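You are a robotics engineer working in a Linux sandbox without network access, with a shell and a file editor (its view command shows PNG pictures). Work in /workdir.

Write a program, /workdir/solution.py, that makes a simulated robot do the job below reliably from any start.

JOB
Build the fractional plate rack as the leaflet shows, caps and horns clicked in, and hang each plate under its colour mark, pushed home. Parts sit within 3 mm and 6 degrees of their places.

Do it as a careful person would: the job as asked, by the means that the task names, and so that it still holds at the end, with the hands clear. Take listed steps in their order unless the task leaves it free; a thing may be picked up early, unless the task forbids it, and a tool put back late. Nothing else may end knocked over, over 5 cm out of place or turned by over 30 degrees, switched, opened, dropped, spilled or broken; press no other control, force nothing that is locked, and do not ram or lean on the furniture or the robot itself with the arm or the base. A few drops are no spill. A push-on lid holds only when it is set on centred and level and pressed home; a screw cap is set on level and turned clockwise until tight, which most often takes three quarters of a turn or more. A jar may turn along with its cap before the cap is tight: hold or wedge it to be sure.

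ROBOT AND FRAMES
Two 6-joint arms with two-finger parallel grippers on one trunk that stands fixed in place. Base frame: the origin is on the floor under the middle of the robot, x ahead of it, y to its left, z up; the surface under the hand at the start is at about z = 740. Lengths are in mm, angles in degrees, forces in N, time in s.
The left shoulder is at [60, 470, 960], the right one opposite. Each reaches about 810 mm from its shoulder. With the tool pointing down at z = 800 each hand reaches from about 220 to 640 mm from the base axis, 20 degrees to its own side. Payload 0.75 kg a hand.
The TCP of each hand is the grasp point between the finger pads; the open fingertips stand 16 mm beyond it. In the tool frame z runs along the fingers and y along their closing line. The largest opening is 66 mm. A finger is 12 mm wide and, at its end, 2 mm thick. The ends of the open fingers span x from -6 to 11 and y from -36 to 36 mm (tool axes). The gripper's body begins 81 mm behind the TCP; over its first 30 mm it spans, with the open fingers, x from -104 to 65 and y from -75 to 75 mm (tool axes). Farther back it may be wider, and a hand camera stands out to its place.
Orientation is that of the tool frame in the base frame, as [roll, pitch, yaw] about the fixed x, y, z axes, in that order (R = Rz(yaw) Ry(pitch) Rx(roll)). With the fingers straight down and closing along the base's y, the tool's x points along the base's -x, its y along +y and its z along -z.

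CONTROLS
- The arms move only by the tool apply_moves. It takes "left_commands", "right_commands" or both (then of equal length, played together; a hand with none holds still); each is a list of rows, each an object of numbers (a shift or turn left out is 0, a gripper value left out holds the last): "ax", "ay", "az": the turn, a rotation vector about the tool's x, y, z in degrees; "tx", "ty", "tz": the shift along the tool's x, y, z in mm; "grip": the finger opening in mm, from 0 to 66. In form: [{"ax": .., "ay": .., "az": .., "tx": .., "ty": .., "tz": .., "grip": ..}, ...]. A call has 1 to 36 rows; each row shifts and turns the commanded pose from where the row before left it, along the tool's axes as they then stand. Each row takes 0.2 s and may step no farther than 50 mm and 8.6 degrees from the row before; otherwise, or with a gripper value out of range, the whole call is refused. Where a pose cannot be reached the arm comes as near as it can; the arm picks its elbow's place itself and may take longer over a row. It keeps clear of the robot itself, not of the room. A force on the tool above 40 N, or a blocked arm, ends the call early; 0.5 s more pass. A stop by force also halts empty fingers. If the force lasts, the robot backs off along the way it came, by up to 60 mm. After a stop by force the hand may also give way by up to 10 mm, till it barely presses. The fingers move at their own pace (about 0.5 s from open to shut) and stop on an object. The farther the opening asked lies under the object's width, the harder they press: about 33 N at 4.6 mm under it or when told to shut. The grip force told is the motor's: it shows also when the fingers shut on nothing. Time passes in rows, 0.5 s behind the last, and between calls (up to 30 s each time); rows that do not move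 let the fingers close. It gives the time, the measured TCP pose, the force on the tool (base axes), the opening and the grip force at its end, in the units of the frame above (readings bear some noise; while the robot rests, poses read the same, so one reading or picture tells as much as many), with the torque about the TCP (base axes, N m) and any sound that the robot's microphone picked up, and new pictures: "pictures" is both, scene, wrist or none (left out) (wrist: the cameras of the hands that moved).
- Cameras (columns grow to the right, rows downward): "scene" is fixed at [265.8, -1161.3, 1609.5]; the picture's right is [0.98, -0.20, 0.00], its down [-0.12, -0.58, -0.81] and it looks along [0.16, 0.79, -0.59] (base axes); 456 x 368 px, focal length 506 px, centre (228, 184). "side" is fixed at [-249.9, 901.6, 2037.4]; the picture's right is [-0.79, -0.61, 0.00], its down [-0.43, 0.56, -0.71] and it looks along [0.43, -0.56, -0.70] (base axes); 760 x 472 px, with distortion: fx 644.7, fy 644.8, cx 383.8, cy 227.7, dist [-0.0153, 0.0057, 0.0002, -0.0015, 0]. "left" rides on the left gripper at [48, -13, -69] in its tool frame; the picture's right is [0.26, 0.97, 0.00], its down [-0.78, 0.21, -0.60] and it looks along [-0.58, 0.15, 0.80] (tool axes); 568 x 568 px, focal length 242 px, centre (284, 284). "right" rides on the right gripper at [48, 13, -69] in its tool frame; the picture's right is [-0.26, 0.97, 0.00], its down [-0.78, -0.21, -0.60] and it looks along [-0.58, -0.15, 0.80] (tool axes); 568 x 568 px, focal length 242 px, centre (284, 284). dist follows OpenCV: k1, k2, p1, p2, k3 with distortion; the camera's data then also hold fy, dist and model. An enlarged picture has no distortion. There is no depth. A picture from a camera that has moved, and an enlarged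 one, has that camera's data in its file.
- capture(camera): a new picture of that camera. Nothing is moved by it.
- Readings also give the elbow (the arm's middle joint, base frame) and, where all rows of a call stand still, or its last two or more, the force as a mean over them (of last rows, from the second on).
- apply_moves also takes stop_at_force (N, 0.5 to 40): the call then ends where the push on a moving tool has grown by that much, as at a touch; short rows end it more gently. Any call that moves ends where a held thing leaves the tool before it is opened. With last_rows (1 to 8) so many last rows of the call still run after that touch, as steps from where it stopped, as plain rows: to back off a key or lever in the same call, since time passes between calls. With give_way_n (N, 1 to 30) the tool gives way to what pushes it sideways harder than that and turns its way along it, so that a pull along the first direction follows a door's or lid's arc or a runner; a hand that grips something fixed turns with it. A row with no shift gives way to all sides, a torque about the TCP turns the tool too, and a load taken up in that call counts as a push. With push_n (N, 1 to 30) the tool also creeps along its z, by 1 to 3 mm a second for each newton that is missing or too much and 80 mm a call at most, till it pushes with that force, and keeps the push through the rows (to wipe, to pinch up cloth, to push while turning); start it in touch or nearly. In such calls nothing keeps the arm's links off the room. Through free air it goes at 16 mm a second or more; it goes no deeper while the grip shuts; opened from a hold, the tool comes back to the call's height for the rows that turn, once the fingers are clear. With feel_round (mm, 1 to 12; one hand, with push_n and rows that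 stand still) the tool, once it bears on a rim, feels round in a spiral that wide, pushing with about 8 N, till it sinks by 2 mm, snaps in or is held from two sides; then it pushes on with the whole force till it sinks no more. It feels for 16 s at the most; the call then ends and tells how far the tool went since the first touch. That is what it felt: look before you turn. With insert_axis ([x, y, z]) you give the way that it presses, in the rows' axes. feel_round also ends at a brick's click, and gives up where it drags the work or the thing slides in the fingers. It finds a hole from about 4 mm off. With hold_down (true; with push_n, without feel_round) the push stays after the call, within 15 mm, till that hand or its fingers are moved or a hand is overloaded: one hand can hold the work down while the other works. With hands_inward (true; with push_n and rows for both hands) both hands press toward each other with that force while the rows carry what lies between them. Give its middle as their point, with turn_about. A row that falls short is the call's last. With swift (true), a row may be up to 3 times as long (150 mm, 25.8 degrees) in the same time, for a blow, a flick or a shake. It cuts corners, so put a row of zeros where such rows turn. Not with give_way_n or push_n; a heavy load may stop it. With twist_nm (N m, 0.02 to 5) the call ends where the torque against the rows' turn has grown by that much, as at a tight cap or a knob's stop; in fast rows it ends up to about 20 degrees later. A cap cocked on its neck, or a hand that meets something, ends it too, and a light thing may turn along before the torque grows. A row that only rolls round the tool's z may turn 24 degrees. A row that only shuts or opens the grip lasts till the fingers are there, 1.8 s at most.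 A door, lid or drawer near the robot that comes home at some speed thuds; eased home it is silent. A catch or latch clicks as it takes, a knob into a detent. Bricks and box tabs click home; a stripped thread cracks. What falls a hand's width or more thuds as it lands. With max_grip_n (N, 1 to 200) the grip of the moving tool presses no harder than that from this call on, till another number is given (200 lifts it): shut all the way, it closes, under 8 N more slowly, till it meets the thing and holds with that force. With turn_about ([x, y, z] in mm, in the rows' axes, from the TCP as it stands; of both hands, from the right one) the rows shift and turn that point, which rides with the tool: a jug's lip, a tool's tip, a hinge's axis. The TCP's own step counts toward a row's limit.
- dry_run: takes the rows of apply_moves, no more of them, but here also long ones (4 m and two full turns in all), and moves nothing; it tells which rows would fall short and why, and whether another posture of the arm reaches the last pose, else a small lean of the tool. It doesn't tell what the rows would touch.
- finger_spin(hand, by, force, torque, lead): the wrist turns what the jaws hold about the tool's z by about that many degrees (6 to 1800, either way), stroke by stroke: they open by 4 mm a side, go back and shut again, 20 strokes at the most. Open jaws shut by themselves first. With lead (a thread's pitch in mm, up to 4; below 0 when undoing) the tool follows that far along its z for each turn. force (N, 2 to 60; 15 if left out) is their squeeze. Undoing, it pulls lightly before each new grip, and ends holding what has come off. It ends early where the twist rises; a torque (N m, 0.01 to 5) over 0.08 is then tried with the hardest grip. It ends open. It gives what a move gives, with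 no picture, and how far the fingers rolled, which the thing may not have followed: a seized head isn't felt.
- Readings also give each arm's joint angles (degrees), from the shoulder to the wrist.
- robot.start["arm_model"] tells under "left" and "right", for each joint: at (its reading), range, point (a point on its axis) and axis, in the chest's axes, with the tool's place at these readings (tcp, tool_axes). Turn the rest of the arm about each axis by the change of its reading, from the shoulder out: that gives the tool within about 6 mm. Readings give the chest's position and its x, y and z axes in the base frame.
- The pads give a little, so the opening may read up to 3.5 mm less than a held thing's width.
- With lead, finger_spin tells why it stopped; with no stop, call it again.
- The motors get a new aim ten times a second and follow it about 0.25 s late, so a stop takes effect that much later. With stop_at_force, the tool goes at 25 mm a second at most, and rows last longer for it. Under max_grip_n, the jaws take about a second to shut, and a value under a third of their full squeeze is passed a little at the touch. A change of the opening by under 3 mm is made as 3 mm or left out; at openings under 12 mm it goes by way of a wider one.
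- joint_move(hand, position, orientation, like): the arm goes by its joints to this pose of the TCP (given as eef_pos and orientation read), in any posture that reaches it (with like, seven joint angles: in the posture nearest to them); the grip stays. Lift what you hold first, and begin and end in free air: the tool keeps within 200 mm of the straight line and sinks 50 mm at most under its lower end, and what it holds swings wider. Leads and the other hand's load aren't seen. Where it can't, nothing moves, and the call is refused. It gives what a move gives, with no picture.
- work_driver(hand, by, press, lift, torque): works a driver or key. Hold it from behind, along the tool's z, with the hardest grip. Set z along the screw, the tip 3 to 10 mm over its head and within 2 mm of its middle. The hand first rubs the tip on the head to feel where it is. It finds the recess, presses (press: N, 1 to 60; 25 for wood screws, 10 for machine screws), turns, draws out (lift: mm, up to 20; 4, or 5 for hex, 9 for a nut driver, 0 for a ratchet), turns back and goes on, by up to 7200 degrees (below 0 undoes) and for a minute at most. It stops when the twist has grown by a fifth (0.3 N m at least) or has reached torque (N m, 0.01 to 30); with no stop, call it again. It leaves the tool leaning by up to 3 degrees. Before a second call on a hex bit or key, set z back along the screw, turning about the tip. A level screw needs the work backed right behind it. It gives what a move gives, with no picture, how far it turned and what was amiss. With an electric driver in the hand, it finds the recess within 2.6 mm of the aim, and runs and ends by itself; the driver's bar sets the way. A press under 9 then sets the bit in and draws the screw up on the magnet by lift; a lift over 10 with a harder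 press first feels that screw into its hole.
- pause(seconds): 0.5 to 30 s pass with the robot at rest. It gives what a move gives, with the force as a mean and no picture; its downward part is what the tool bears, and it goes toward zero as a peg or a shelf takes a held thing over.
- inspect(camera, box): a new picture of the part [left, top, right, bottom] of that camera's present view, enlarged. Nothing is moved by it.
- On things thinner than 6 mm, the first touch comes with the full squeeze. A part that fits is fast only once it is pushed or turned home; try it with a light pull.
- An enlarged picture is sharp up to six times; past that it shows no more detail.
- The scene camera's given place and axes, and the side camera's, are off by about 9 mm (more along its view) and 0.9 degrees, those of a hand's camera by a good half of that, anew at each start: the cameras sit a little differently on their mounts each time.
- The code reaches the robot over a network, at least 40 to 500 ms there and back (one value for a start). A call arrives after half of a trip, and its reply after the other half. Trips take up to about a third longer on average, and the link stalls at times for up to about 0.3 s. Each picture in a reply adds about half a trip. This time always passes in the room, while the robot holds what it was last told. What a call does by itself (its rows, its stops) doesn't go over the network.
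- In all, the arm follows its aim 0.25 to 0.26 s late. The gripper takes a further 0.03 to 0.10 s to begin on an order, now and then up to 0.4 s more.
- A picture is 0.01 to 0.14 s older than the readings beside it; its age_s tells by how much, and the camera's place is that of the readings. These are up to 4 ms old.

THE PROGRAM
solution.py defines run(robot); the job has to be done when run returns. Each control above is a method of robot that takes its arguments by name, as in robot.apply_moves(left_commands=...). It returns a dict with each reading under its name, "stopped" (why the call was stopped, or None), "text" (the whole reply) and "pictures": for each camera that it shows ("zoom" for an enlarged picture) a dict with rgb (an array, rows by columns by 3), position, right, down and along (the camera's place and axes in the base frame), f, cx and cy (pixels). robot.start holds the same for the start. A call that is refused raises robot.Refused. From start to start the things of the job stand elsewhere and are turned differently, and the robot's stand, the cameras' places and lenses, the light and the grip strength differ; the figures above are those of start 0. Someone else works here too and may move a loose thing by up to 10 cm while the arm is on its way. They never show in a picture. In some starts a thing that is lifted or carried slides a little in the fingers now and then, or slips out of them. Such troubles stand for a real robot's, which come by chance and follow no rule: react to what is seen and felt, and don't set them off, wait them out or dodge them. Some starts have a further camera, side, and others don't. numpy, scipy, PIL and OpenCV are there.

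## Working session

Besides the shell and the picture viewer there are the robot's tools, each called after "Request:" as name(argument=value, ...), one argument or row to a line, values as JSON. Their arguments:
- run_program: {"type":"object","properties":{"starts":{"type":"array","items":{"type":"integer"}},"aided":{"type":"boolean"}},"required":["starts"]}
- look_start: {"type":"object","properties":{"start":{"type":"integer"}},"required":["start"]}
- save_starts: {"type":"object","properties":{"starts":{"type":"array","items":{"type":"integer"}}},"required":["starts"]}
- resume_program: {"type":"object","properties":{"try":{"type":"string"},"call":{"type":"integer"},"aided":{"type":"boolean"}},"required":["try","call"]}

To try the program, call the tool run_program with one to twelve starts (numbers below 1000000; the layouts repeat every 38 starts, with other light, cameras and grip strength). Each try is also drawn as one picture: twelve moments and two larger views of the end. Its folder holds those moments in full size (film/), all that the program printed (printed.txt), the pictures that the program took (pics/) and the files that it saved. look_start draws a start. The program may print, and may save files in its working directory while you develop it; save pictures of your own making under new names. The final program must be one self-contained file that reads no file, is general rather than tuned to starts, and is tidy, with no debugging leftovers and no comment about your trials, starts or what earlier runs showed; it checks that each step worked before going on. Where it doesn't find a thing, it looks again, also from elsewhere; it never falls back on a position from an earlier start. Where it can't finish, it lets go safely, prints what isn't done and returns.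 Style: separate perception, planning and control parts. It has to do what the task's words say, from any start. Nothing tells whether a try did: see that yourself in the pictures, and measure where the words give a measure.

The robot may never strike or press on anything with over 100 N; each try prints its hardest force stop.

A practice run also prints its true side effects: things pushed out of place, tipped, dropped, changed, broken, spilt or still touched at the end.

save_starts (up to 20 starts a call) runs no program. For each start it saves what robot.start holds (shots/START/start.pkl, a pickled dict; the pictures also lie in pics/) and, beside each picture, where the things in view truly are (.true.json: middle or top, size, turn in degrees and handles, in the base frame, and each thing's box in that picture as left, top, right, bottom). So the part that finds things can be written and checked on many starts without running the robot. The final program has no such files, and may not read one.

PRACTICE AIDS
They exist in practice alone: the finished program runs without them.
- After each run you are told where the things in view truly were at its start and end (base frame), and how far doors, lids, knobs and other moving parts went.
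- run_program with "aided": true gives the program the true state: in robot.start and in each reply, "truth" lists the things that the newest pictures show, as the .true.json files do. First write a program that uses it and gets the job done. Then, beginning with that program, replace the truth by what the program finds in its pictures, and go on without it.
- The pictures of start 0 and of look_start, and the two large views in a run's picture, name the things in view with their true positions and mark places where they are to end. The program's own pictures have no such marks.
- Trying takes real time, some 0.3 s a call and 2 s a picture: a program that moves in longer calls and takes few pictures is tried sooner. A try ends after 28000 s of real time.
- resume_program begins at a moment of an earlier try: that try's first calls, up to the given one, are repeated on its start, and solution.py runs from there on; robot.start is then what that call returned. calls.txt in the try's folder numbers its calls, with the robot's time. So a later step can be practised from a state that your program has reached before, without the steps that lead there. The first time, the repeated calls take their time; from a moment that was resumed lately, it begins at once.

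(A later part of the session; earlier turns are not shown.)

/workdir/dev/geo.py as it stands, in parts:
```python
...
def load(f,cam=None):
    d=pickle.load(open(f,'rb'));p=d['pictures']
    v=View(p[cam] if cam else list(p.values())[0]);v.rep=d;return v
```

```bash
cd /workdir; cat parts/10_geometry.py parts/20_models.py parts/30_perception.py; cat dev/mk.sh
```

```text
"""Builds the fractional plate rack and hangs the plates on it.

Parts of this file: geometry, models of the kit and the gripper, perception, the arms' model,
control, planning, and the job itself.  Lengths are in mm, angles in radians unless named so.
"""
import cv2
import numpy as np
from scipy.spatial import ConvexHull
from scipy.spatial.transform import Rotation

DEG = np.pi / 180
EX, EY, EZ = np.eye(3)


# ======================================================================================
# Geometry: rigid poses (4 x 4 matrices) and simple solids
# ======================================================================================

def unit(v):
    v = np.asarray(v, float)
    return v / np.maximum(np.linalg.norm(v, axis=-1, keepdims=True), 1e-12)


def rot(vector):
    return cv2.Rodrigues(np.array(vector, float))[0]


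def rotvec(matrix):
    return Rotation.from_matrix(matrix[:3, :3]).as_rotvec()


def pose(position=(0, 0, 0), rotation=np.eye(3)):
    out = np.eye(4)
    out[:3, :3], out[:3, 3] = rotation, position
    return out


def inverse(p):
    return pose(-p[:3, :3].T @ p[:3, 3], p[:3, :3].T)


def apply(p, points):
    return np.asarray(points, float) @ p[:3, :3].T + p[:3, 3]


def shifted(p, shift):
    return pose(shift) @ p


def motion(twist, centre):
    """The rigid motion that turns by twist[3:] about centre and shifts by twist[:3]."""
    turn = rot(twist[3:])
    return pose(centre + twist[:3] - turn @ centre, turn)


def difference(goal, now):
    """The shift and the turn, in the outer axes, that take one pose to another."""
    return np.r_[goal[:3, 3] - now[:3, 3], rotvec(goal[:3, :3] @ now[:3, :3].T)]


def moved(p, twist):
    return motion(np.asarray(twist, float), p[:3, 3]) @ p


def spread(shift, turn_deg, axes=np.eye(3)):
    """Covariance of a pose from standard deviations along and about the given axes."""
    frame = np.kron(np.eye(2), axes)
    sigma = np.r_[np.broadcast_to(shift, 3), np.broadcast_to(turn_deg, 3) * DEG]
    return frame @ np.diag(sigma ** 2) @ frame.T


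class Hull:
    """A convex solid whose edges are rounded by `bevel`."""

    def __init__(self, corners, colour, bevel=0.0, traced=True):
        self.corners = np.array(corners, float)
        self.colour, self.bevel, self.traced = colour, bevel, traced
        hull = ConvexHull(self.corners)
        normals = hull.equations[:, :3]
        edges = sorted((*sorted(set(hull.simplices[a]) & set(hull.simplices[b])), a, b)
                       for a in range(len(normals)) for b in hull.neighbors[a]
                       if a < b and normals[a] @ normals[b] < 0.995)
        first, last, left, right = np.array(edges).T
        self.faces = np.stack([normals[left], normals[right]], axis=1)
        inset = bevel * self.faces.sum(1) / (1 + (normals[left] * normals[right]).sum(1))[:, None]
        self.start, self.span = self.corners[first] - inset, self.corners[last] - self.corners[first]
        self.planes = np.unique(hull.equations.round(4), axis=0)
        self.centre = (self.corners.min(0) + self.corners.max(0)) / 2
        self.radius = np.linalg.norm(self.corners - self.centre, axis=1).max()

    def outline(self, eye, pitch):
        """Edge points that face the eye, their tangents, and outward normals on the silhouette."""
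        facing = np.einsum('efk,ek->ef', self.faces, eye - self.start) > 0
        length = np.linalg.norm(self.span, axis=1)
        tangent = self.span / length[:, None]
        middle = unit(self.faces.sum(1))
        out = unit(np.cross(tangent, eye - self.start))
        out *= np.sign((out * middle).sum(1))[:, None] * ~facing.all(1)[:, None]
        origin = self.start + self.bevel * np.where(facing.all(1)[:, None], middle, out)
        free = np.maximum(length - 2 * self.bevel, 0)
        count = np.round(free / pitch).astype(int) * facing.any(1)
        edge = np.repeat(np.arange(len(count)), count)
        part = (np.arange(len(edge)) - np.repeat(np.cumsum(count) - count, count) + 0.5) / count[edge]
        along = self.bevel + part * free[edge]
        return origin[edge] + along[:, None] * tangent[edge], tangent[edge], out[edge]

    def entry(self, eye, rays):
        """How far along each unit ray the solid is entered; infinite for a miss."""
        slope = rays @ self.planes[:, :3].T
        room = -(self.planes[:, :3] @ eye + self.planes[:, 3] + 0.3 * self.bevel + 0.05)
        reach = room / np.where(slope == 0, 1e-12, slope)
        near = np.where(slope < 0, reach, 0).max(1)
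        far = np.where(slope >= 0, reach, np.inf).min(1)
        return np.where(near < far, near, np.inf)

    def depth(self, points):
        """How deep points lie inside the solid; negative outside."""
        return -(points @ self.planes[:, :3].T + self.planes[:, 3]).max(-1)


def block(low, high, colour, bevel=0.0, traced=True):
    return Hull([(x, y, z) for x in (low[0], high[0]) for y in (low[1], high[1])
                 for z in (low[2], high[2])], colour, bevel, traced)


class Turned:
    """A solid of revolution about a line along x, from a closed profile of (x, radius) corners.

    `cores` are the tubes (from x, to x, inner radius, outer radius) that stand for its volume.
    """

    def __init__(self, profile, cores, colour, axis=(0, 0), traced=True):
        self.profile, self.cores = np.array(profile, float), cores
        self.colour, self.traced = colour, traced
        self.axis = np.r_[0.0, axis]
        side = np.roll(self.profile, -1, axis=0) - self.profile
        self.normals = unit(np.c_[-side[:, 1], side[:, 0]])
        low, high = self.profile[:, 0].min(), self.profile[:, 0].max()
        self.centre = self.axis + [(low + high) / 2, 0, 0]
        self.radius = np.hypot((high - low) / 2, self.profile[:, 1].max())

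    def outline(self, eye, pitch):
        eye = eye - self.axis
        parts = []
        for k, (x, radius) in enumerate(self.profile):
            before, after = self.normals[k - 1], self.normals[k]
            if radius == 0:
                continue
            count = int(2 * np.pi * radius / pitch) + 6
            angle = (np.arange(count) + 0.5) * 2 * np.pi / count
            radial = np.c_[0 * angle, np.cos(angle), np.sin(angle)]
            points, tangent = x * EX + radius * radial, np.cross(EX, radial)
            faces = [n[0] * EX + n[1] * radial for n in (before, after)]
            facing = np.array([((eye - points) * face).sum(1) > 0 for face in faces])
            out = unit(np.cross(tangent, eye - points))
            out *= (np.sign((out * (faces[0] + faces[1])).sum(1)) * ~facing.all(0))[:, None]
            parts.append([a[facing.any(0)] for a in (points, tangent, out)])
            length = self.profile[(k + 1) % len(self.profile), 0] - x
            if after[1] > 0.999 and length > pitch and np.hypot(*eye[1:]) > radius:
                along = x + np.arange(pitch / 2, length, pitch)
                for sign in (-1, 1):
                    angle = np.arctan2(eye[2], eye[1]) + sign * np.arccos(radius / np.hypot(*eye[1:]))
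                    out = np.tile([0, np.cos(angle), np.sin(angle)], (len(along), 1))
                    parts.append([np.outer(along, EX) + radius * out, 0 * out + EX, out])
        points, tangent, out = (np.vstack(a) for a in zip(*parts))
        return points + self.axis, tangent, out

    def entry(self, eye, rays):
        eye = eye - self.axis
        forward = np.where(rays[:, 0] == 0, 1e-12, rays[:, 0])
        a = np.maximum((rays[:, 1:] ** 2).sum(1), 1e-12)
        closest = -(rays[:, 1:] @ eye[1:]) / a
        gap = eye[1:] @ eye[1:] - a * closest ** 2
        best = np.full(len(rays), np.inf)
        for low, high, inner, outer in self.cores:
            ends = (np.array([[low], [high]]) - eye[0]) / forward
            chord, hole = (np.sqrt(np.maximum(r ** 2 - gap, 0) / a) for r in (outer - 0.05, inner))
            near = np.maximum(ends.min(0), closest - chord)
            near = np.where(abs(near - closest) < hole, closest + hole, near)
            hit = (near < np.minimum(ends.max(0), closest + chord)) & (near > 0)
            best = np.where(hit, np.minimum(best, near), best)
        return best

    def depth(self, points):
        points = points - self.axis
        x, r = points[..., 0], np.hypot(points[..., 1], points[..., 2])
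        return np.max([np.min([x - low, high - x, outer - r, r - inner if inner else outer + 0 * r], axis=0)
                       for low, high, inner, outer in self.cores] or [0 * x - np.inf], axis=0)


class Body:
    """A rigid thing: its solids in its own frame, and that frame's pose."""

    def __init__(self, kind, solids, where):
        self.kind, self.solids, self.pose = kind, solids, where

    def at(self, where):
        return Body(self.kind, self.solids, where)

    @property
    def position(self):
        return self.pose[:3, 3]
TABLE_COLOUR=(165,140,100)


# ======================================================================================
# Perception: fitting the models' edges to the pictures
# ======================================================================================

OPPONENT = np.array([[0.58, 0.58, 0.58], [1.2, 0.0, -1.2], [-0.7, 1.4, -0.7]], np.float32)
PEAKS = 4


def shade(rgb):
    """Colours as brightness and two stressed hues, on a scale that ignores the light's level."""
    return np.log(np.asarray(rgb, np.float32) + 20) @ OPPONENT.T


class Picture:
    """One picture; `zoom` is its enlargement."""

    def __init__(self, data, zoom=1.0):
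        self.rgb, self.f, self.zoom = np.ascontiguousarray(data['rgb']), data['f'], zoom
        self.middle = np.array([data['cx'], data['cy']])
        self.size = np.array(self.rgb.shape[1::-1])
        if 'dist' in data:
            lens = np.array([[self.f, 0, data['cx'] - 0.5], [0, self.f, data['cy'] - 0.5], [0, 0, 1]])
            self.rgb = cv2.undistort(self.rgb, lens, np.array(data['dist']))
        self.shades = cv2.GaussianBlur(shade(self.rgb), (0, 0), 0.8)

    def project(self, camera, points):
        local = apply(inverse(camera), points)
        return self.middle + self.f * local[..., :2] / np.maximum(local[..., 2:], 1e-3)

    def rays(self, camera, pixels):
        flat = (np.asarray(pixels, float) - self.middle) / self.f
        return unit(np.concatenate([flat, np.ones_like(flat[..., :1])], axis=-1)) @ camera[:3, :3].T

    def contains(self, pixels, border=3):
        return ((pixels > border) & (pixels < self.size - border)).all(-1)

    def sample(self, pixels):
        grid = (pixels - 0.5).astype(np.float32)
        return cv2.remap(self.shades, grid, None, cv2.INTER_LINEAR, borderMode=cv2.BORDER_REPLICATE)


def given_camera(data):
    axes = Rotation.from_matrix(np.c_[data['right'], data['down'], data['along']]).as_matrix()
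    return pose(data['position'], axes)


class View:
    """Pictures taken from one camera pose."""

    def __init__(self, camera, pictures):
        self.camera, self.pictures = camera, pictures


def cast(bodies, eye, rays):
    """The distance to the first solid along each ray, and that solid's colour."""
    distance = np.full(len(rays), np.inf)
    colour = np.tile(np.array(TABLE_COLOUR, float), (len(rays), 1))
    for body in bodies:
        local_eye, local_rays = apply(inverse(body.pose), eye), rays @ body.pose[:3, :3]
        for solid in body.solids:
            toward = solid.centre - local_eye
            span = toward @ toward - solid.radius ** 2
            near = np.nonzero(local_rays @ toward > (np.sqrt(span) if span > 0 else -np.inf))[0]
            if len(near):
                entry = solid.entry(local_eye, local_rays[near])
                first = entry < distance[near]
                distance[near[first]], colour[near[first]] = entry[first], solid.colour
    return distance, colour


class Edges:
    """The points of the bodies' edges that a picture should show."""

    def __init__(self, camera, picture, bodies, others=(), spacing=5.0):
        eye, parts = camera[:3, 3], [[np.zeros((0, n)) for n in (3, 3, 3, 3, 1)]]
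        axis = picture.rays(camera, picture.size / 2)
        cone = np.arccos((picture.rays(camera, [[0, 0], picture.size, picture.size * [0, 1],
                                                picture.size * [1, 0]]) @ axis).min())
        for index, body in enumerate(bodies):
            local_eye, axes = apply(inverse(body.pose), eye), body.pose[:3, :3]
            for solid in body.solids:
                toward = axes @ (solid.centre - local_eye)
                far = np.linalg.norm(toward)
                aside = np.arccos(np.clip(toward @ axis / far, -1, 1))
                if solid.traced and (far < solid.radius or aside < cone + np.arcsin(solid.radius / far)):
                    pitch = spacing * max(far - solid.radius / 2, 50) / picture.f
                    points, tangent, out = solid.outline(local_eye, pitch)
                    parts.append([apply(body.pose, points), tangent @ axes.T, out @ axes.T,
                                  0 * points + solid.colour, np.full((len(points), 1), index)])
        points, tangent, out, inner, owner = (np.vstack(a) for a in zip(*parts))
        self.total = len(points)
        pixels = picture.project(camera, points)
        keep = np.nonzero(picture.contains(pixels) & ((points - eye) @ camera[:3, 2] > 10))[0]
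        far = np.linalg.norm(points[keep] - eye, axis=1)
        beside = points[keep] + out[keep] * (1.5 * far / picture.f)[:, None]
        hit, outer = cast([*bodies, *others], eye, unit(beside - eye))
        seen = hit > far * (1 - 3 / picture.f) - 1.0
        keep, outer = keep[seen], outer[seen]
        step = unit(picture.project(camera, points[keep] + 0.05 * tangent[keep]) - pixels[keep])
        normal = np.c_[-step[:, 1], step[:, 0]]
        away = picture.project(camera, points[keep] + 0.05 * out[keep]) - pixels[keep]
        normal[(normal * away).sum(1) < 0] *= -1
        rim = out[keep].any(1)
        contrast = (shade(outer) - shade(inner[keep])) * rim[:, None]
        signed = np.linalg.norm(contrast, axis=1) > 0.55
        self.index, self.points, self.pixels, self.normal = keep, points[keep], pixels[keep], normal
        self.owner = owner[keep, 0].astype(int)
        self.contrast = unit(contrast) * signed[:, None]
        self.weight = np.where(signed, 1.0, np.where(rim, 0.6, 0.35))
        self.camera, self.picture = camera, picture

    def slopes(self, centre):
        """Pixels that each edge point moves along its normal per unit of twist about centre."""
        local = apply(inverse(self.camera), self.points)
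        across = -(self.normal * local[:, :2]).sum(1) / local[:, 2]
        gain = (np.c_[self.normal, across] * (self.picture.f / local[:, 2:])) @ self.camera[:3, :3].T
        return np.c_[gain, np.cross(self.points - centre, gain)]

    def search(self, reach):
        """The strongest fitting edges within reach along each normal: offsets and strengths."""
        if not len(self.points):
            return np.zeros((0, PEAKS)), np.zeros((0, PEAKS))
        steps = np.arange(-reach - 2, reach + 3.0)
        line = self.pixels[:, None] + steps[:, None] * self.normal[:, None]
        sideways = self.normal[:, None, ::-1] * [-1, 1]
        profile = sum(self.picture.sample(line + k * sideways) for k in (-2, -1, 0, 1, 2)) / 5
        change = (profile[:, 2:] - profile[:, :-2]) / 2
        slope = np.where(self.contrast.any(1)[:, None], np.einsum('nsc,nc->ns', change, self.contrast),
                         0.8 * np.linalg.norm(change, axis=2))
        before, here, after = slope[:, :-2], slope[:, 1:-1], slope[:, 2:]
        height = np.where((here >= before) & (here > after), np.maximum(here - 0.012, 0), 0)
        place = steps[2:-2] + 0.5 * (before - after) / np.minimum(before - 2 * here + after, -1e-6)
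        best = np.argsort(-height, axis=1)[:, :PEAKS]
        height = np.take_along_axis(height, best, axis=1)
        return np.take_along_axis(place, best, axis=1), height / (height + 0.05)

    def tolerance(self):
        """How far, in pixels, a true edge may lie off the model's."""
        far = np.linalg.norm(self.points - self.camera[:3, 3], axis=1)
        return np.hypot(0.7, 0.2 * self.picture.f / far)

    def agreement(self):
        """For each point, how well an edge lies on it, from 0 to 1."""
        slack = 1.5 * self.tolerance()[:, None]
        offset, strength = self.search(int(3 + slack.max(initial=0)))
        return (np.minimum(2 * strength, 1) * np.exp(-0.5 * (offset / slack) ** 2)).max(1)


class Fit:
    """The rigid motion of some bodies that lays their edges on those in the pictures."""

    PASSES, TRIALS, KEPT = 4, 500, 8
    WORTH = 0.12

    def __init__(self, views, bodies, centre, prior, others=lambda view: (), start=np.zeros(6), window=None):
        self.views, self.bodies, self.others = views, bodies, others
        self.centre, self.prior = np.array(centre, float), np.linalg.inv(prior)
        self.twist, self.covariance = np.array(start, float), prior
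        self.random = np.random.default_rng(0)
        window = prior if window is None else window
        for turn in range(self.PASSES):
            if not self._improve(window, turn):
                break
            window = np.linalg.inv(np.linalg.inv(0.3 * window) + np.linalg.inv(self.covariance) / 150)
        self.motion = motion(self.twist, self.centre)
        self._judge()

    def edges(self):
        bodies = [b.at(motion(self.twist, self.centre) @ b.pose) for b in self.bodies]
        return [Edges(view.camera, picture, bodies, self.others(view))
                for view in self.views for picture in view.pictures]

    def _improve(self, window, turn):
        found = []
        for edges in self.edges():
            if len(edges.points):
                slopes = edges.slopes(self.centre + self.twist[:3])
                doubt = np.percentile(np.sqrt(np.einsum('ni,ij,nj->n', slopes, window, slopes)), 75)
                found.append((2.5 * doubt + 3, edges, slopes))
        if not found:
            return False
        limit = max(45, min(reach for reach, _, _ in found))
        parts = [(slopes, *edges.search(int(min(reach, 70))), edges.weight,
                  np.hypot(edges.tolerance(), 0.06 * reach * (turn < self.PASSES - 1)))
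                 for reach, edges, slopes in found if reach <= limit]
        slopes, offset, strength, weight, slack = (np.concatenate(a) for a in zip(*parts))
        strength = strength * weight[:, None]
        if (strength[:, 0] > 0).sum() < 6:
            return False
        slopes, offset = slopes / slack[:, None], offset / slack[:, None]
        steps = np.zeros((1, 6))
        if turn < self.PASSES - 1:
            steps = np.r_[steps, self._guesses(slopes, offset, strength, window)]
        for _ in range(6):
            miss = offset - (steps @ slopes.T)[..., None]
            match = strength * np.exp(-0.25 * miss ** 2)
            pick = match.argmax(2)[..., None]
            match, miss = (np.take_along_axis(a, pick, 2)[..., 0] for a in (match, miss))
            weighted = self.WORTH * match[..., None] * slopes
            information = weighted.transpose(0, 2, 1) @ slopes + self.prior
            pull = np.einsum('hni,hn->hi', weighted, miss) - (self.twist + steps) @ self.prior
            steps = steps + np.linalg.solve(information, pull[..., None])[..., 0]
        best = self._scores(steps, slopes, offset, strength).argmax()
        self.twist = np.r_[self.twist[:3] + steps[best, :3], rotvec(rot(steps[best, 3:]) @ rot(self.twist[3:]))]
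        self.covariance = np.linalg.inv(information[best])
        return True

    def _guesses(self, slopes, offset, strength, window):
        """The best of many motions, each made to fit a few edges drawn at random."""
        odds = strength.ravel() ** 2
        drawn = self.random.choice(odds.size, (self.TRIALS, 6), p=odds / odds.sum())
        used = np.arange(6) < self.random.integers(3, 7, (self.TRIALS, 1))
        rows, goal = slopes[drawn // PEAKS] * used[..., None], offset.ravel()[drawn]
        steps = np.linalg.solve(rows.transpose(0, 2, 1) @ rows + np.linalg.inv(window),
                                np.einsum('hni,hn->hi', rows, goal)[..., None])[..., 0]
        few = slice(None, None, len(slopes) // 400 + 1)
        scores = self._scores(steps, slopes[few] / 1.5, offset[few] / 1.5, strength[few] * few.step)
        return steps[np.argsort(-scores)[:self.KEPT]]

    def _scores(self, steps, slopes, offset, strength):
        miss = (offset - (steps @ slopes.T)[..., None]).astype(np.float32)
        twists = self.twist + steps
        return (2 * self.WORTH * (strength * np.exp(-0.25 * miss ** 2)).max(2).sum(1)
                - 0.5 * np.einsum('hi,ij,hj->h', twists, self.prior, twists))

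    def _judge(self):
        """`support`: the weight of the edge points in view; `quality`: the share of it that is met."""
        edges = self.edges()
        self.support = sum(e.weight.sum() for e in edges)
        self.score = sum(e.weight @ e.agreement() for e in edges)
        self.quality = self.score / max(self.support, 1e-9)
#!/bin/bash
cd /workdir; cat parts/[0-9]*.py > core.py
```

```bash
cd /workdir; for f in dev/world2.py dev/err.py dev/err2.py dev/fing2.py dev/kin.py dev/ba2.py dev/mont.py dev/pm.py; do echo "#### $f"; cat $f; done
```

```text
#### dev/world2.py
from ba2 import *
import fing2,time
FP=dict(xa=-1.2,ya=-0.2,xb=8.4,yb=0,yc=1.4,xd=-20,yd=5,xe=19,ye=6,xf=20,yf=26,zt=15.6,zn=16)
P0=dict(bx0=405,bx1=525,by=190,bz=750,px=490,pw=12,py=175,pz=850,pl=20,pwall=4,pin=9,hy=112,hz=56,hr=9,mw=33,mh=6,
 hx=547,hy0=-240,hdy=80,hz0=768,hR=24,hL=52,hch=4.5,hcr=3.5,pegr=8.8,pegL=11.5,pegc=2,bore=26,bbore=26,
 sz=743,s1x0=399,s1x1=575,sw=35,s2x1=503,sw2=33,cx0=547.5,cx1=598.5,cy0=-430,cy1=-210,cz=742.5,
 capx0=454,capy0=-352,capa0=-42,capx1=667,capy1=-331,capa1=-62,capl=15,capw=10.5,caph=15,capt=3,capleg=2.5,
 wh=24,ww=31,wt=2.3,wg=1.9,bwh=22,bww=29,pdy=0,bdy=0,oz=788,tz=792,wz=796,bzz=779)
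DARK=(72,72,72);BLACK=(28,28,30);RUB=(45,45,50);STEEL=(125,125,125);PLY=(185,165,110);RED=(170,45,45);COL=dict(o=(190,90,35),t=(40,115,120),w=(195,195,195),b=RUB)
def ring(r,t,b,c): return Turned([(-t/2,b),(-t/2,r),(t/2,r),(t/2,b)],[(-t/2,t/2,b,r)],c)
def build(p,v,y0=-120):
    g=type('G',(),p);B=[];y0=getattr(v,'y0',y0)
    S=[block([g.bx0,-g.by,740],[g.bx1,g.by,g.bz],DARK,1.5)]
    for s in(-1,1):
        S.append(block([g.px-g.pw,s*g.py,g.bz],[g.px+g.pw,s*(g.py-g.pwall),g.pz],DARK,.7))
        for t in(-1,1): S.append(Hull([(g.px+t*x,s*y,z) for y in(g.py-g.pl,g.py-g.pwall) for x,z in((g.pw,g.bz),(g.pw,g.pz),(g.pin,g.pz),(6.5,g.pz-8),(6.5,g.bz))],DARK,.5))
    B.append(Body('base',S,pose([0,y0,0])))
    S=[block([-6,-170,0],[6,170,100],PLY)]+[Turned([(-6.01,0),(-6.01,g.hr),(-6,0)],[],PLY,(k*g.hy,g.hz)) for k in(-1,0,1)]
    S+=[block([-6.1,k*g.hy-g.mw,100-g.mh],[-6,k*g.hy+g.mw,100],COL[c]) for k,c in zip((1,0,-1),'otw')]
    B.append(Body('panel',S,pose([595,y0,746.])))
    e=g.hL+g.pegL
    H=Turned([(0,0),(0,g.hR-g.hcr),(g.hch,g.hR),(g.hL,g.hR),(g.hL,g.pegr),(e-g.pegc,g.pegr),(e,g.pegr-g.pegc),(e,0)],[(0,g.hch,0,g.hR-g.hcr),(g.hch,g.hL,0,g.hR),(g.hL,e-g.pegc,0,g.pegr)],BLACK)
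    for k in range(3): B.append(Body('horn',[H],pose([g.hx,y0+g.hy0-k*g.hdy,g.hz0])))
    B.append(Body('cradle',[block([g.cx0,g.cy0,740],[g.cx1,g.cy1,g.cz],STEEL,.5)],pose([0,y0,0])))
    D={'o':(44,4,g.oz),'t':(48,6,g.tz),'w':(52,10,g.wz),'b':(35,8,g.bzz)};K={}
    for c,(r,t,z) in D.items():
        ww,wh=(g.bww,g.bwh) if c=='b' else (g.ww,g.wh)
        K[c]=[ring(r,t,g.bbore if c=='b' else g.bore,COL[c])],[block([s*(t/2+g.wg),-ww,g.sz],[s*(t/2+g.wg+g.wt),ww,740+wh],STEEL,.5) for s in(-1,1)]
    for row,y in(('otowt',262.4+g.pdy),('towot',382.4+g.pdy),('bbb',-392+g.bdy)):
        for k,c in enumerate(row):
            B.append(Body(c,K[c][0],pose([415+36*k,y0+y,D[c][2]])));B.append(Body('wall',K[c][1],pose([415+36*k,y0+y,0])))
        w=g.sw2 if c=='b' else g.sw
        B.append(Body('stand',[block([g.s1x0,-w,740],[g.s2x1 if c=='b' else g.s1x1,w,g.sz],STEEL,.5)],pose([0,y0+y,0])))
    C=[block([-g.capw,-g.capl,g.caph-g.capt],[g.capw,g.capl,g.caph],RED,1)]+[block([-g.capw,s*g.capl,0],[g.capw,s*(g.capl-g.capleg),g.caph-g.capt],RED,.6) for s in(-1,1)]
    for k in range(2): B.append(Body('cap',C,pose([p[f'capx{k}'],p[f'capy{k}'],740.],rot([0,0,p[f'capa{k}']*DEG]))))
    return B
def hand_eye(d,h):
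    v=View(nominal_eye(h),[Picture(d['pictures'][h])]);v.w=66;v.others=fing2.base(66);localise(v,fing2.build(FP,v),spread(3.5,.25));return v.camera
class HV(View):
    @property
    def others(s):
        if s.eye is None: return []
        t=s.camera@inverse(s.eye);return [b.at(t) for b in s.grip]
def mkview(files,h,eye):
    reps=[pickle.load(open(f,'rb')) for f in files];pics=[list(r['pictures'].values())[0] for r in reps]
    v=HV(given_camera(pics[0]),[Picture(p) for p in pics]);v.eye=eye;v.state=reps[0]['state'];v.h=h;v.key=0
    if h: 
        v.w=v.state[h+'_grip_width'];v.grip=[fing2.finger(FP,v.w-1,s) for s in(-1,1)]+fing2.base(v.w);v.camera=tcp_of(v.state,h)@eye
    v.camera0=v.camera.copy();return v
if __name__=='__main__':
    d=pickle.load(open('shots/0/start.pkl','rb'));E={h:hand_eye(d,h) for h in('left','right')};E[None]=None
    a='runs/004_start0/';c='runs/005_start0/'
    views=[mkview([a+n+'.pkl'],'right',E['right']) for n in('a1','a2','a3','a4')]
    for h,L in(('right',('a1 a2 a3','b1 b2 b3','c0','c1 c2 c3 c4','d1 d2','e1 e2')),('left',('f1 f2','g1 g2','h1 h2')),(None,['s1 s2 s3'])):
        views+=[mkview([c+n+'.pkl' for n in ns.split()],h,E[h]) for ns in L]
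    p=dict(P0);pr=spread(6,2)
    for it in range(2):
        t=time.time();q=[]
        for v in views:
            v.camera=v.camera0.copy();q.append(localise(v,build(p,v),pr if v.h else spread(8,.7)).quality)
        print(time.time()-t,np.round(q,2))
        for mm in(.8,.6,.4,.3,.2): sg=geometry_step(views,build,p,[k for k in p if k not in('oz','tz','wz','caph')],pr,mm)
        print({k:round(x,1) for k,x in p.items()})
    print(np.array([difference(v.camera,v.camera0)*[1,1,1,57.3,57.3,57.3] for v in views]))
    mont([overlay(Edges(v.camera,pic,build(p,v),v.others)) for v in views for pic in v.pictures[1:]][:12],'tmp/b.png',4,scale=.8)
#### dev/err.py
from world2 import *
exec(open('/workdir/dev/kin.py').read())
P1={**P0,**{'bz': 752, 'pw': 11.5, 'py': 176, 'pz': 852.5, 'pl': 18, 'pwall': 5, 'pin': 8.3, 'hy': 112.6, 'hz': 57, 'hr': 9.5, 'mw': 30.0, 'mh': 7.2, 'hx': 549.0, 'hy0': -240.9,  'hz0': 767.5, 'hR': 23.5, 'hL': 52.2, 'hch': 4.5, 'hcr': 2.7, 'pegr': 8.9, 'pegL': 11.6, 'pegc': 2.1, 'bore': 26.2, 'bbore': 26, 'sz': 743.3,'sw': 36.8, 'sw2': 36, 'cx0': 550.1, 'cx1': 600.5, 'cy0': -432.7, 'cy1': -208.3, 'cz': 741.3, 'capt': 4, 'wh': 28, 'ww': 31, 'wt': 3, 'wg': 0.7, 'bwh': 29.0, 'bww': 31.9, 'pdy': 0.5, 'bdy': -0.3, 'bzz': 778.7}}
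if __name__=='__main__':
  out={}
  for s,y0 in((0,-120),(2,-20),(10,30)):
    d=pickle.load(open(f'shots/{s}/start.pkl','rb'))
    for h in('right','left'):
        E=hand_eye(d,h);rows=[]
        for k in range(20):
            f=f'runs/007_start{s}/{h}{k}.pkl';v=mkview([f],h,E);v.y0=y0
            if k==0: B=build(P1,v)[:-2]
            ft=localise(v,B,spread(4,2.2));T=tcp_of(v.state,h);Tt=v.camera@inverse(E)
            rows.append(dict(T=T,true=Tt,cov=ft.covariance,q=ft.quality,sup=ft.support,cmd=pickle.load(open(f,'rb'))['cmd'][h],cam=v.camera,state=v.state))
            if s==2 and k<12: print(h,k,(ik(h,T)/DEG).round(),difference(Tt,T)*[1,1,1,57.3,57.3,57.3],round(ft.quality,2),int(ft.support),np.sqrt(np.diag(ft.covariance))[:3].max().round(1))
        out[s,h]=rows;print(s,h,np.round(sorted(r['q'] for r in rows),2)[[0,1,2,10,19]])
  pickle.dump(out,open('tmp/err.pkl','wb'))
#### dev/err2.py
from err import *
D=pickle.load(open('tmp/err.pkl','rb'))
def jac(h,q):
    T=fk(h,q);return np.array([difference(fk(h,q+1e-5*e),T)/1e-5 for e in np.eye(6)]).T
def pts(h,q):
    A=rot(EZ*q[0]);el=SHOULDER[h]+A@rot(EY*(q[1]+OFF))@EZ*L1;T=fk(h,q);w=T[:3,3]-LT*T[:3,2]
    return np.array([(SHOULDER[h]+el)/2,(el+w)/2,w+80*T[:3,2]])
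def grav(h,q):
    m=np.array([.8,.8,.9]);return np.array([-9.81e-3*(m@(pts(h,q+1e-5*e)[:,2]-pts(h,q)[:,2]))/1e-5 for e in np.eye(6)])
def skew(v): return np.cross(np.eye(3),v)
def design(h,r,parts):
    T=r['T'];q=ik(h,T);J=jac(h,q);g=grav(h,q);lag=ik(h,r['cmd'])-q;R=T[:3,:3]
    P=dict(off=(J,3*DEG),flex=(J*g,.5*DEG),gsign=(J*np.tanh(g/.1),.5*DEG),lag=(J*np.tanh(lag/(.2*DEG)),.3*DEG),scale=(J*(q-[0,.5,1.3,0,1,0]),.02),
      sin=(np.c_[J*np.sin(q),J*np.cos(q)],.7*DEG),tool=(np.kron(np.eye(2),R)*[1.5,1.5,1.5,.3*DEG,.3*DEG,.3*DEG],1),
      base=(np.block([[np.eye(3)*3,-skew(T[:3,3]-SHOULDER[h])*.3*DEG],[np.zeros((3,3)),np.eye(3)*.3*DEG]]),1),
      toolbig=(np.kron(np.eye(2),R)*[5,5,5,2*DEG,2*DEG,2*DEG],1),const=(np.diag([5,5,5,2*DEG,2*DEG,2*DEG]),1))
    return np.hstack([P[k][0]*P[k][1] for k in parts])
if __name__=='__main__':
  for parts in(['off'],['off','flex'],['off','flex','tool','base'],['off','flex','tool','base','gsign'],['off','flex','tool','base','lag'],['off','flex','tool','base','sin'],['off','flex','toolbig','base','const'],['off','flex','tool','base','gsign','lag','sin','scale']):
    res=[]
    for (s,h),rows in D.items():
        A=[design(h,r,parts) for r in rows];y=[difference(r['true'],r['T']) for r in rows];W=[np.linalg.inv(r['cov']*2+spread(.5,.1)) for r in rows]
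        Hs=[a.T@w@a for a,w in zip(A,W)];gs=[a.T@w@b for a,w,b in zip(A,W,y)];H=sum(Hs)+np.eye(A[0].shape[1]);g=sum(gs)
        res+=[(y[i]-A[i]@np.linalg.solve(H-Hs[i],g-gs[i]))*[1,1,1,57.3,57.3,57.3] for i in range(20)]
        if len(parts)==8: x=np.linalg.solve(H,g);print(s,h,'off',x[:6]*3,'flex',x[6:12]*.5,'gs',x[24:30]*.5,'lag',x[30:36]*.3)
    res=np.array(res);print(parts,res.std(0),abs(res).max(0))
#### dev/fing2.py
from ba2 import *
import time
F0=dict(xa=-1.2,ya=-0.2,xb=8.4,yb=0,yc=1.4,xd=-20,yd=5,xe=19,ye=6,xf=20,yf=26,zt=15.6,zn=16)
def finger(p,w,s,traced=True):
    g=type('G',(),p)
    c=[(g.xa,g.ya,g.zt),(g.xb,g.yb,g.zn),(g.xa,g.ya+g.yc,g.zt),(g.xb,g.yb+g.yc,g.zn),(g.xd,g.yd,-40),(g.xd,6,-40),(g.xe,g.ye,-40),(g.xf,g.yf,-40)]
    return Body('f',[Hull([(x,s*(y+w/2),z) for x,y,z in c],(50,52,56),traced=traced)],pose())
def build(p,v): return [finger(p,v.w,s) for s in(-1,1)]
def base(w): return [Body('b',[Hull([(x,s*(y+w/2),z) for x,z in((-23,-55),(-23,-70),(31,-70),(31,-52),(25,-35),(-15,-35)) for y in(-1,24)],(50,52,56),traced=False) for s in(-1,1)],pose())]
if __name__=='__main__':
    views=[]
    for s in range(40):
        d=pickle.load(open(f'shots/{s}/start.pkl','rb'))
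        for h in('left','right'):
            v=View(nominal_eye(h),[Picture(d['pictures'][h])]);v.w=d[h+'_grip_width'];v.h=h;views.append(v)
    for v in views: v.camera0=v.camera.copy();v.key=v.w;v.others=base(v.w)
    p=dict(F0);pr=spread(3,.3)
    # start 0 right, several openings: shift the camera with each finger separately
    ex=[]
    for g in(66,44,22):
        L=lambda n:pickle.load(open(f'runs/006_start0/{n}{g}.pkl','rb'))
        v=View(nominal_eye('right'),[Picture(L('w')['pictures']['right']),Picture(L('z')['pictures']['zoom'])]);v.w=L('w')['state']['right_grip_width'];v.camera0=v.camera.copy();v.key=v.w;v.others=base(v.w);ex.append(v)
    for it in range(4):
        t=time.time();q=[]
        for v in views+ex: v.camera=v.camera0.copy();q.append(localise(v,build(p,v),pr).quality)
        print(time.time()-t,np.round(np.sort(q)[::8],2),q[-3:])
        for mm in(.5,.3,.2,.15): sg=geometry_step([v for v,k in zip(views,q) if k>np.percentile(q,20)]+ex*1,build,p,[k for k in p if k!="yb"],pr,mm)
        print({k:round(x,2) for k,x in p.items()})
        D=np.array([difference(v.camera,v.camera0)*[1,1,1,57.3,57.3,57.3] for v in views+ex]);print(D[-3:],D[1]);D=D[:80];print(D[::2].mean(0),D[1::2].mean(0),D.std(0),abs(D).max(0))
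    print({k:round(float(x),2) for k,x in sg.items()})
    mont([overlay(Edges(v.camera,v.pictures[1],build(p,v),v.others)) for v in ex],'tmp/a.png',3)
#### dev/kin.py
SHOULDER={'left':np.array([60.,470,960]),'right':np.array([60.,-470,960])}
L1,L2,LT,OFF=305.94,300.,200.,np.arctan2(60,300)
DOWN=np.diag([-1.,1,-1]);CT=rot([0,-np.pi/2,0])@DOWN
LIM=np.array([[-175,175],[-104,70],[2,178],[-175,175],[-105,126],[-175,175]])*DEG
def fk(h,q):
    A=rot(EZ*q[0]);el=SHOULDER[h]+A@rot(EY*(q[1]+OFF))@EZ*L1;F=A@rot(EY*(q[1]+q[2]-np.pi/2));w=el+F@EX*L2
    R=F@rot(EX*q[3])@rot(EY*q[4])@rot(EX*q[5])@CT;return pose(w+LT*R[:,2],R)
def ik(h,T):
    w=T[:3,3]-LT*T[:3,2]-SHOULDER[h];ph=np.arctan2(w[1],w[0]);r=np.hypot(*w[:2]);d=np.linalg.norm(w)
    c=(d*d-L1**2-L2**2)/(2*L1*L2)
    if abs(c)>1: return None
    b=np.arccos(c);a=np.arctan2(r,w[2])-np.arctan2(L2*np.sin(b),L1+L2*c)
    q1=a-OFF;q2=b+OFF
    M=(rot(EZ*ph)@rot(EY*(q1+q2-np.pi/2))).T@T[:3,:3]@CT.T
    return np.array([ph,q1,q2,np.arctan2(M[1,0],-M[2,0]),np.arccos(np.clip(M[0,0],-1,1)),np.arctan2(M[0,1],M[0,2])])
def tcp_of(s,h): return pose(s[h+'_eef_pos'],Rotation.from_euler('xyz',s[h+'_orientation'],degrees=True).as_matrix())
def toolR(z,x):
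    z=unit(z);x=np.array(x,float);x=unit(x-z*(x@z));return np.c_[x,np.cross(z,x),z]
class Bot:
    def __init__(s,robot):
        s.r=robot;s.last=robot.start;s.cmd={h:tcp_of(s.last,h) for h in SHOULDER};s.log=[]
    def T(s,h): return tcp_of(s.last,h)
    def play(s,h,poses,grip=None,**kw):
        rows=[];c=s.cmd[h]
        for T in poses:
            D=inverse(c)@T;rows.append(dict(zip(('tx','ty','tz','ax','ay','az'),map(float,np.r_[D[:3,3],rotvec(D)/DEG]))));c=T
        if grip is not None: rows[0]['grip']=grip
        for i in range(0,len(rows),36): s.last=s.r.apply_moves(**{h+'_commands':rows[i:i+36]},**kw)
        s.cmd[h]=c;s.log.append((h,c,{k:v for k,v in s.last.items() if k not in('pictures','truth')}))
    def joints(s,h,q,step=4,**kw):
        q0=ik(h,s.cmd[h]);n=int(np.ceil(max(abs(q-q0)[:3].max()/(step*DEG),abs(q-q0).sum()/(8*DEG)*.8,1)))
        while True:
            P=[fk(h,q0+(q-q0)*i/n) for i in range(n+1)];D=np.array([difference(a,b) for a,b in zip(P,P[1:])])
            if np.linalg.norm(D[:,:3],axis=1).max()<45 and np.linalg.norm(D[:,3:],axis=1).max()<8.3*DEG: break
            n+=1
        s.play(h,P[1:],**kw)
    def line(s,h,T,step=30,hold=0,**kw):
        d=difference(T,s.cmd[h]);n=int(np.ceil(max(np.linalg.norm(d[:3])/step,np.linalg.norm(d[3:])/(8*DEG),1)))
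        s.play(h,[moved(s.cmd[h],d*i/n) for i in range(1,n+1)]+[T]*hold,**kw)
    def cap(s,cam,name,box=None):
        rep=dict(s.r.capture(camera=cam) if box is None else s.r.inspect(camera=cam,box=box))
        rep['state']={k:v for k,v in s.last.items() if k!='pictures'};rep['cmd']=dict(s.cmd);pickle.dump(rep,open(name+'.pkl','wb'));return rep
    def look(s,h,target,size,name):
        d=s.r.start['pictures'][h];cam=given_camera(d)
        if h in s.cmd: cam=s.T(h)@inverse(tcp_of(s.r.start,h))@cam
        q=apply(inverse(cam),target);H,W=d['rgb'].shape[:2];u,v=q[:2]/q[2]*d['f']+[d['cx'],d['cy']];r=d['f']*size/2/q[2];r2=r*H/W
        return s.cap(h,name,[int(np.clip(u-r,0,W-20)),int(np.clip(v-r2,0,H-20)),int(np.clip(u+r,20,W)),int(np.clip(v+r2,20,H))])
#### dev/ba2.py
import sys,pickle;sys.path.insert(0,'/workdir');sys.path.insert(0,'/workdir/dev')
from core import *
from mont import mont
np.set_printoptions(precision=2,suppress=True,linewidth=200)
def rpy(o): return Rotation.from_euler('xyz',o,degrees=True).as_matrix()
def tcp_of(s,h): return pose(s[h+'_eef_pos'],rpy(s[h+'_orientation']))
def nominal_eye(h):
    d=pickle.load(open('/workdir/shots/0/start.pkl','rb'));return inverse(tcp_of(d,h))@given_camera(d['pictures'][h])
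def overlay(e,gam=.7):
    im=np.ascontiguousarray((255*(e.picture.rgb[:,:,::-1]/255.)**gam).astype(np.uint8));a=e.agreement()
    for p,k in zip(e.pixels,a): cv2.circle(im,(int((p[0]-.5)*16),int((p[1]-.5)*16)),16,(0,255,0) if k>.4 else (0,0,255),-1,cv2.LINE_AA,4)
    return im
def allpoints(cam,pic,bodies):
    # same candidate list as Edges, unfiltered
    eye=cam[:3,3];out=[np.zeros((0,3))];axis=pic.rays(cam,pic.size/2)
    cone=np.arccos((pic.rays(cam,[[0,0],pic.size,pic.size*[0,1],pic.size*[1,0]])@axis).min())
    for b in bodies:
        le=apply(inverse(b.pose),eye)
        for s in b.solids:
            t=b.pose[:3,:3]@(s.centre-le);far=np.linalg.norm(t);aside=np.arccos(np.clip(t@axis/far,-1,1))
            if s.traced and(far<s.radius or aside<cone+np.arcsin(s.radius/far)): out.append(apply(b.pose,s.outline(le,5*max(far-s.radius/2,50)/pic.f)[0]))
    return np.vstack(out)
def geometry_step(views,build,p,names,prior,mm,psig=2.):
    """views have .camera,.camera0,.others ; build(p,view)->bodies"""
    n=len(names);N=n+6*len(views);H=np.zeros((N,N));g=np.zeros(N);cache={}
    def get(k,d,v):
        key=(k,d,v.key)
        if key not in cache: cache[key]=build({**p,k:p[k]+d} if k else p,v)
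        return cache[key]
    for vi,v in enumerate(views):
        for pic in v.pictures:
            e=Edges(v.camera,pic,get(None,0,v),v.others)
            if getattr(v,'keep',None): 
                k=v.keep(e.points)
                for a in('index','points','pixels','normal','contrast','weight'): setattr(e,a,getattr(e,a)[k])
            if not len(e.points): continue
            far=np.linalg.norm(e.points-v.camera[:3,3],axis=1);sl=np.hypot(.7,mm*pic.f/far)
            off,st=e.search(int(min(60,3*sl.max()+2)));m=st*np.exp(-.25*(off/sl[:,None])**2);j=m.argmax(1);i=np.arange(len(j))
            w=.12*m[i,j]*e.weight/sl**2;off=off[i,j];J=np.zeros((len(i),N));S=e.slopes(v.camera[:3,3]);J[:,n+6*vi:n+6*vi+6]=-S
            for k,nm in enumerate(names):
                for d in(.002,-.002):
                    P=allpoints(v.camera,pic,get(nm,d,v))
                    if len(P)==e.total and abs(P[e.index]-e.points).max()<.05: J[:,k]=((P[e.index]-e.points)*S[:,:3]).sum(1)/d;break
            H+=J.T@(J*w[:,None]);g+=J.T@(w*off)
        s=slice(n+6*vi,n+6*vi+6);Pi=np.linalg.inv(prior);H[s,s]+=Pi;g[s]-=Pi@difference(v.camera,v.camera0)
    H[range(n),range(n)]+=1/psig**2;C=np.linalg.inv(H);dx=C@g
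    for k,nm in enumerate(names): p[nm]=float(p[nm]+dx[k])
    for vi,v in enumerate(views): v.camera=moved(v.camera,dx[n+6*vi:n+6*vi+6])
    return dict(zip(names,np.sqrt(np.diag(C))[:n]))
def localise(v,bodies,prior):
    f=Fit([v],bodies,v.camera[:3,3],prior,lambda view:v.others);v.camera=inverse(f.motion)@v.camera;return f
#### dev/mont.py
import sys,cv2,numpy as np
def mont(files,out,cols=2,rot=True,scale=1.0):
    ims=[]
    for f in files:
        im=cv2.imread(f) if isinstance(f,str) else f
        if rot and im.shape[0]==im.shape[1]: im=im[::-1,::-1]
        ims.append(im)
    H=max(i.shape[0] for i in ims);W=max(i.shape[1] for i in ims)
    rows=(len(ims)+cols-1)//cols
    o=np.zeros((rows*H,cols*W,3),np.uint8)
    for k,i in enumerate(ims): o[k//cols*H:k//cols*H+i.shape[0],k%cols*W:k%cols*W+i.shape[1]]=i
    if scale!=1: o=cv2.resize(o,None,fx=scale,fy=scale,interpolation=cv2.INTER_AREA if scale<1 else cv2.INTER_CUBIC)
    cv2.imwrite(out,o)
if __name__=='__main__':
    mont(sys.argv[3:],sys.argv[1],int(sys.argv[2]))
#### dev/pm.py
import sys,pickle,cv2
sys.path.insert(0,'/workdir/dev')
from mont import mont
def load(f):
    d=pickle.load(open(f,'rb')); return list(d['pictures'].values())[0]
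if __name__=='__main__':
    run=sys.argv[1]
    mont([load(f'{run}/{n}.pkl')['rgb'][:,:,::-1] for n in sys.argv[4:]],sys.argv[2],int(sys.argv[3]))
```

View /workdir/start0/pics/000_side.png

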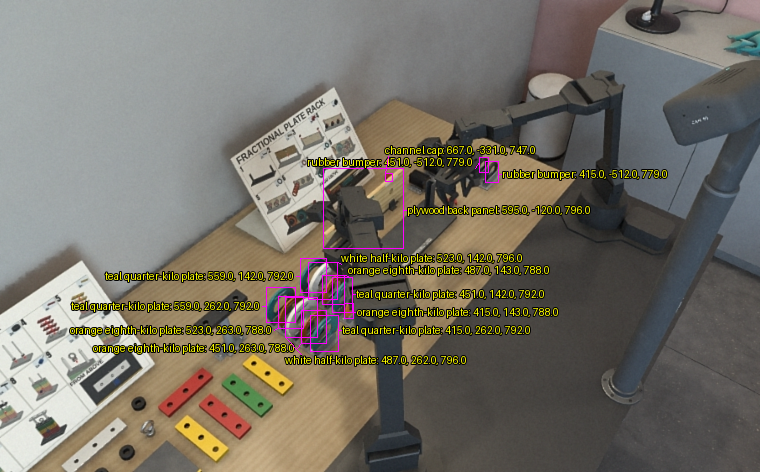

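View /workdir/start0/pics/000_scene.png

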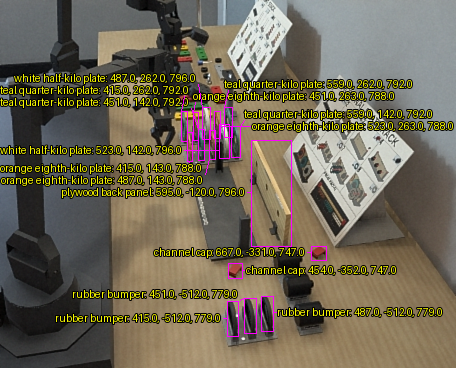

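```bash
cd /workdir; ls runs/006_start0 runs/005_start0 runs/008_start0; cat solution.py | tail -40; python3 - <<'E'
import pickle,json,glob
d=pickle.load(open('shots/0/start.pkl','rb'));print(d.keys())
for s in range(38):
    T={}
    for f in glob.glob(f'shots/{s}/**/*.true.json',recursive=True):
        j=json.load(open(f))
        L=j if isinstance(j,list) else j.get('things',j)
        for t in L: T[(t['name'],tuple(round(x) for x in t.get('centre',t.get('middle',[0]))))]=t
    if s==0: print(list(T.values())[0])
    y0=[k[1][1]+392 for k in T if 'bumper' in k[0]]
    print(s,y0[:1],[(k[1][:2],round(t['yaw'])) for k,t in T.items() if 'cap' in k[0]])
E
```

```text
runs/005_start0:
a1.pkl
a2.pkl
a3.pkl
b1.pkl
b2.pkl
b3.pkl
c0.pkl
c1.pkl
c2.pkl
c3.pkl
c4.pkl
calls.txt
d1.pkl
d2.pkl
e1.pkl
e2.pkl
f1.pkl
f2.pkl
film
film.png
g1.pkl
g2.pkl
h1.pkl
h2.pkl
pics
printed.txt
s1.pkl
s2.pkl
s3.pkl
solution.py

runs/006_start0:
calls.txt
film
film.png
l1.pkl
l2.pkl
l3.pkl
l4.pkl
pics
printed.txt
s1.pkl
s2.pkl
s3.pkl
s4.pkl
solution.py
w0.pkl
w22.pkl
w44.pkl
w66.pkl
z0.pkl
z22.pkl
z44.pkl
z66.pkl

runs/008_start0:
calls.txt
film
film.png
pics
printed.txt
solution.py
            P=[fk(h,q0+(q-q0)*i/n) for i in range(n+1)];D=np.array([difference(a,b) for a,b in zip(P,P[1:])])
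            if np.linalg.norm(D[:,:3],axis=1).max()<45 and np.linalg.norm(D[:,3:],axis=1).max()<8.3*DEG: break
            n+=1
        s.play(h,P[1:],**kw)
    def line(s,h,T,step=30,hold=0,**kw):
        d=difference(T,s.cmd[h]);n=int(np.ceil(max(np.linalg.norm(d[:3])/step,np.linalg.norm(d[3:])/(8*DEG),1)))
        s.play(h,[moved(s.cmd[h],d*i/n) for i in range(1,n+1)]+[T]*hold,**kw)
    def cap(s,cam,name,box=None):
        rep=dict(s.r.capture(camera=cam) if box is None else s.r.inspect(camera=cam,box=box))
        rep['state']={k:v for k,v in s.last.items() if k!='pictures'};rep['cmd']=dict(s.cmd);pickle.dump(rep,open(name+'.pkl','wb'));return rep
    def look(s,h,target,size,name):
        d=s.r.start['pictures'][h];cam=given_camera(d)
        if h in s.cmd: cam=s.T(h)@inverse(tcp_of(s.r.start,h))@cam
        q=apply(inverse(cam),target);H,W=d['rgb'].shape[:2];u,v=q[:2]/q[2]*d['f']+[d['cx'],d['cy']];r=d['f']*size/2/q[2];r2=r*H/W
        return s.cap(h,name,[int(np.clip(u-r,0,W-20)),int(np.clip(v-r2,0,H-20)),int(np.clip(u+r,20,W)),int(np.clip(v+r2,20,H))])
import pickle
def run(robot):
    b=Bot(robot);h='right'
    def rep(n):
        r=b.last;print(n,r['right_eef_pos'],r['right_orientation'],r['right_wrist_force'],r['right_torque'],r['stopped'],r['time_s'],[l for l in r['text'].split('\n') if not l.startswith(('left','right_','chest','time','right joints','truth'))])
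    b.joints(h,ik(h,pose([440,-200,800],DOWN)),grip=0);rep('hover')
    b.line(h,pose([440,-200,780],DOWN));rep('low')
    b.last=robot.apply_moves(right_commands=[dict(tz=5)]*8,stop_at_force=10);rep('stop10')
    b.last=robot.apply_moves(right_commands=[{}]);rep('zero')
    b.last=robot.apply_moves(right_commands=[dict(tz=5)]);rep('+5')
    b.last=robot.apply_moves(right_commands=[dict(tz=5)]);rep('+5')
    b.last=robot.apply_moves(right_commands=[dict(tz=5)]);rep('+5')
    b.last=robot.apply_moves(right_commands=[dict(tz=5)]);rep('+5')
    b.last=robot.apply_moves(right_commands=[{}]);rep('zero')
    b.last=robot.pause(seconds=3);rep('pause')
    b.last=robot.apply_moves(right_commands=[dict(tz=-10)]);rep('-10')
    b.last=robot.apply_moves(right_commands=[dict(tz=-10)]);rep('-10')
    b.last=robot.apply_moves(right_commands=[dict(tz=-10)]);rep('-10')
    b.last=robot.apply_moves(right_commands=[{}]*12,push_n=20);rep('push20')
    b.last=robot.apply_moves(right_commands=[{}]);rep('zero')
    b.last=robot.apply_moves(right_commands=[dict(tz=-10)]);rep('-10')
    b.last=robot.apply_moves(right_commands=[dict(tz=-10)]);rep('-10')
    b.last=robot.apply_moves(right_commands=[dict(tz=-10)]);rep('-10')
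    b.last=robot.apply_moves(right_commands=[{}]*4,push_n=5,insert_axis=[1,0,0]);rep('axis')
    b.last=robot.joint_move(hand='right',position=[440,-200,850],orientation=[180,0,180]);rep('jm')
dict_keys(['stopped', 'text', 'time_s', 'left_eef_pos', 'left_orientation', 'left_wrist_force', 'left_torque', 'left_grip_width', 'left_grasp_force', 'left_joint angles', 'left_elbow', 'right_eef_pos', 'right_orientation', 'right_wrist_force', 'right_torque', 'right_grip_width', 'right_grasp_force', 'right_joint angles', 'right_elbow', 'chest position', 'chest axes', 'pictures', 'arm_model'])
{'name': 'plywood back panel', 'centre': [595.0, -120.0, 796.0], 'size': [340.0, 100.0, 12.0], 'yaw': -90.0, 'tilt': 90, 'foot_top_z': [746.0, 846.0]}
0 [-120] [((454, -352), -42), ((667, -331), -62)]
1 [-120] [((324, -557), 123), ((344, -285), -2)]
2 [-20] [((327, -202), 48), ((484, -283), 16)]
3 [-70] [((244, -345), -81), ((353, -195), -163)]
4 [-120] [((644, -446), -161), ((399, -387), -137)]
5 [-20] [((502, -493), 50), ((246, -277), -172)]
6 [-20] [((686, -204), -134), ((535, -505), 17)]
7 [-20] [((307, -9), 97), ((371, -237), 86)]
8 [-20] [((695, -432), -135), ((224, -320), -142)]
9 [-120] [((365, -600), -35), ((385, -383), 179)]
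10 [30] [((325, -221), 142), ((429, -254), -170)]
11 [-20] [((281, -261), -1), ((476, -273), -176)]
12 [-20] [((494, -514), -14), ((323, 15), -110)]
13 [-20] [((351, -435), -146), ((209, -268), -152)]
14 [30] [((656, -176), 11), ((706, -386), 134)]
15 [-20] [((715, -273), -156), ((330, -234), 3)]
16 [-120] [((352, 1), 97), ((661, -231), -79)]
17 [-20] [((365, -63), -34), ((359, -221), 71)]
18 [-20] [((358, -179), -101), ((707, -369), 127)]
19 [-70] [((665, -349), 54), ((355, -175), 55)]
20 [-70] [((525, -596), -107), ((335, 2), -151)]
21 [-20] [((215, -203), 158), ((282, -213), 94)]
22 [-20] [((337, 2), 16), ((567, -546), -81)]
23 [-70] [((660, -113), -152), ((354, -119), 29)]
24 [-20] [((384, -332), 70), ((673, -387), -155)]
25 [-120] [((357, -139), 72), ((603, -607), -62)]
26 [-20] [((485, -299), -87), ((705, -382), 79)]
27 [-70] [((341, -28), 128), ((670, -249), 106)]
28 [30] [((311, -191), 40), ((496, -234), -107)]
29 [-20] [((395, -284), -71), ((330, 31), -12)]
30 [30] [((290, -89), 21), ((296, -288), -158)]
31 [-120] [((344, -141), -129), ((285, -554), 81)]
32 [-70] [((673, -439), 28), ((363, -127), 162)]
33 [-120] [((421, -400), 165), ((274, -289), 173)]
34 [-20] [((706, -288), 134), ((622, -506), 37)]
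35 [-20] [((447, -517), -158), ((362, -137), -75)]
36 [-20] [((472, -256), -75), ((292, -309), -166)]
37 [-120] [((344, -74), -129), ((382, -363), -127)]
```

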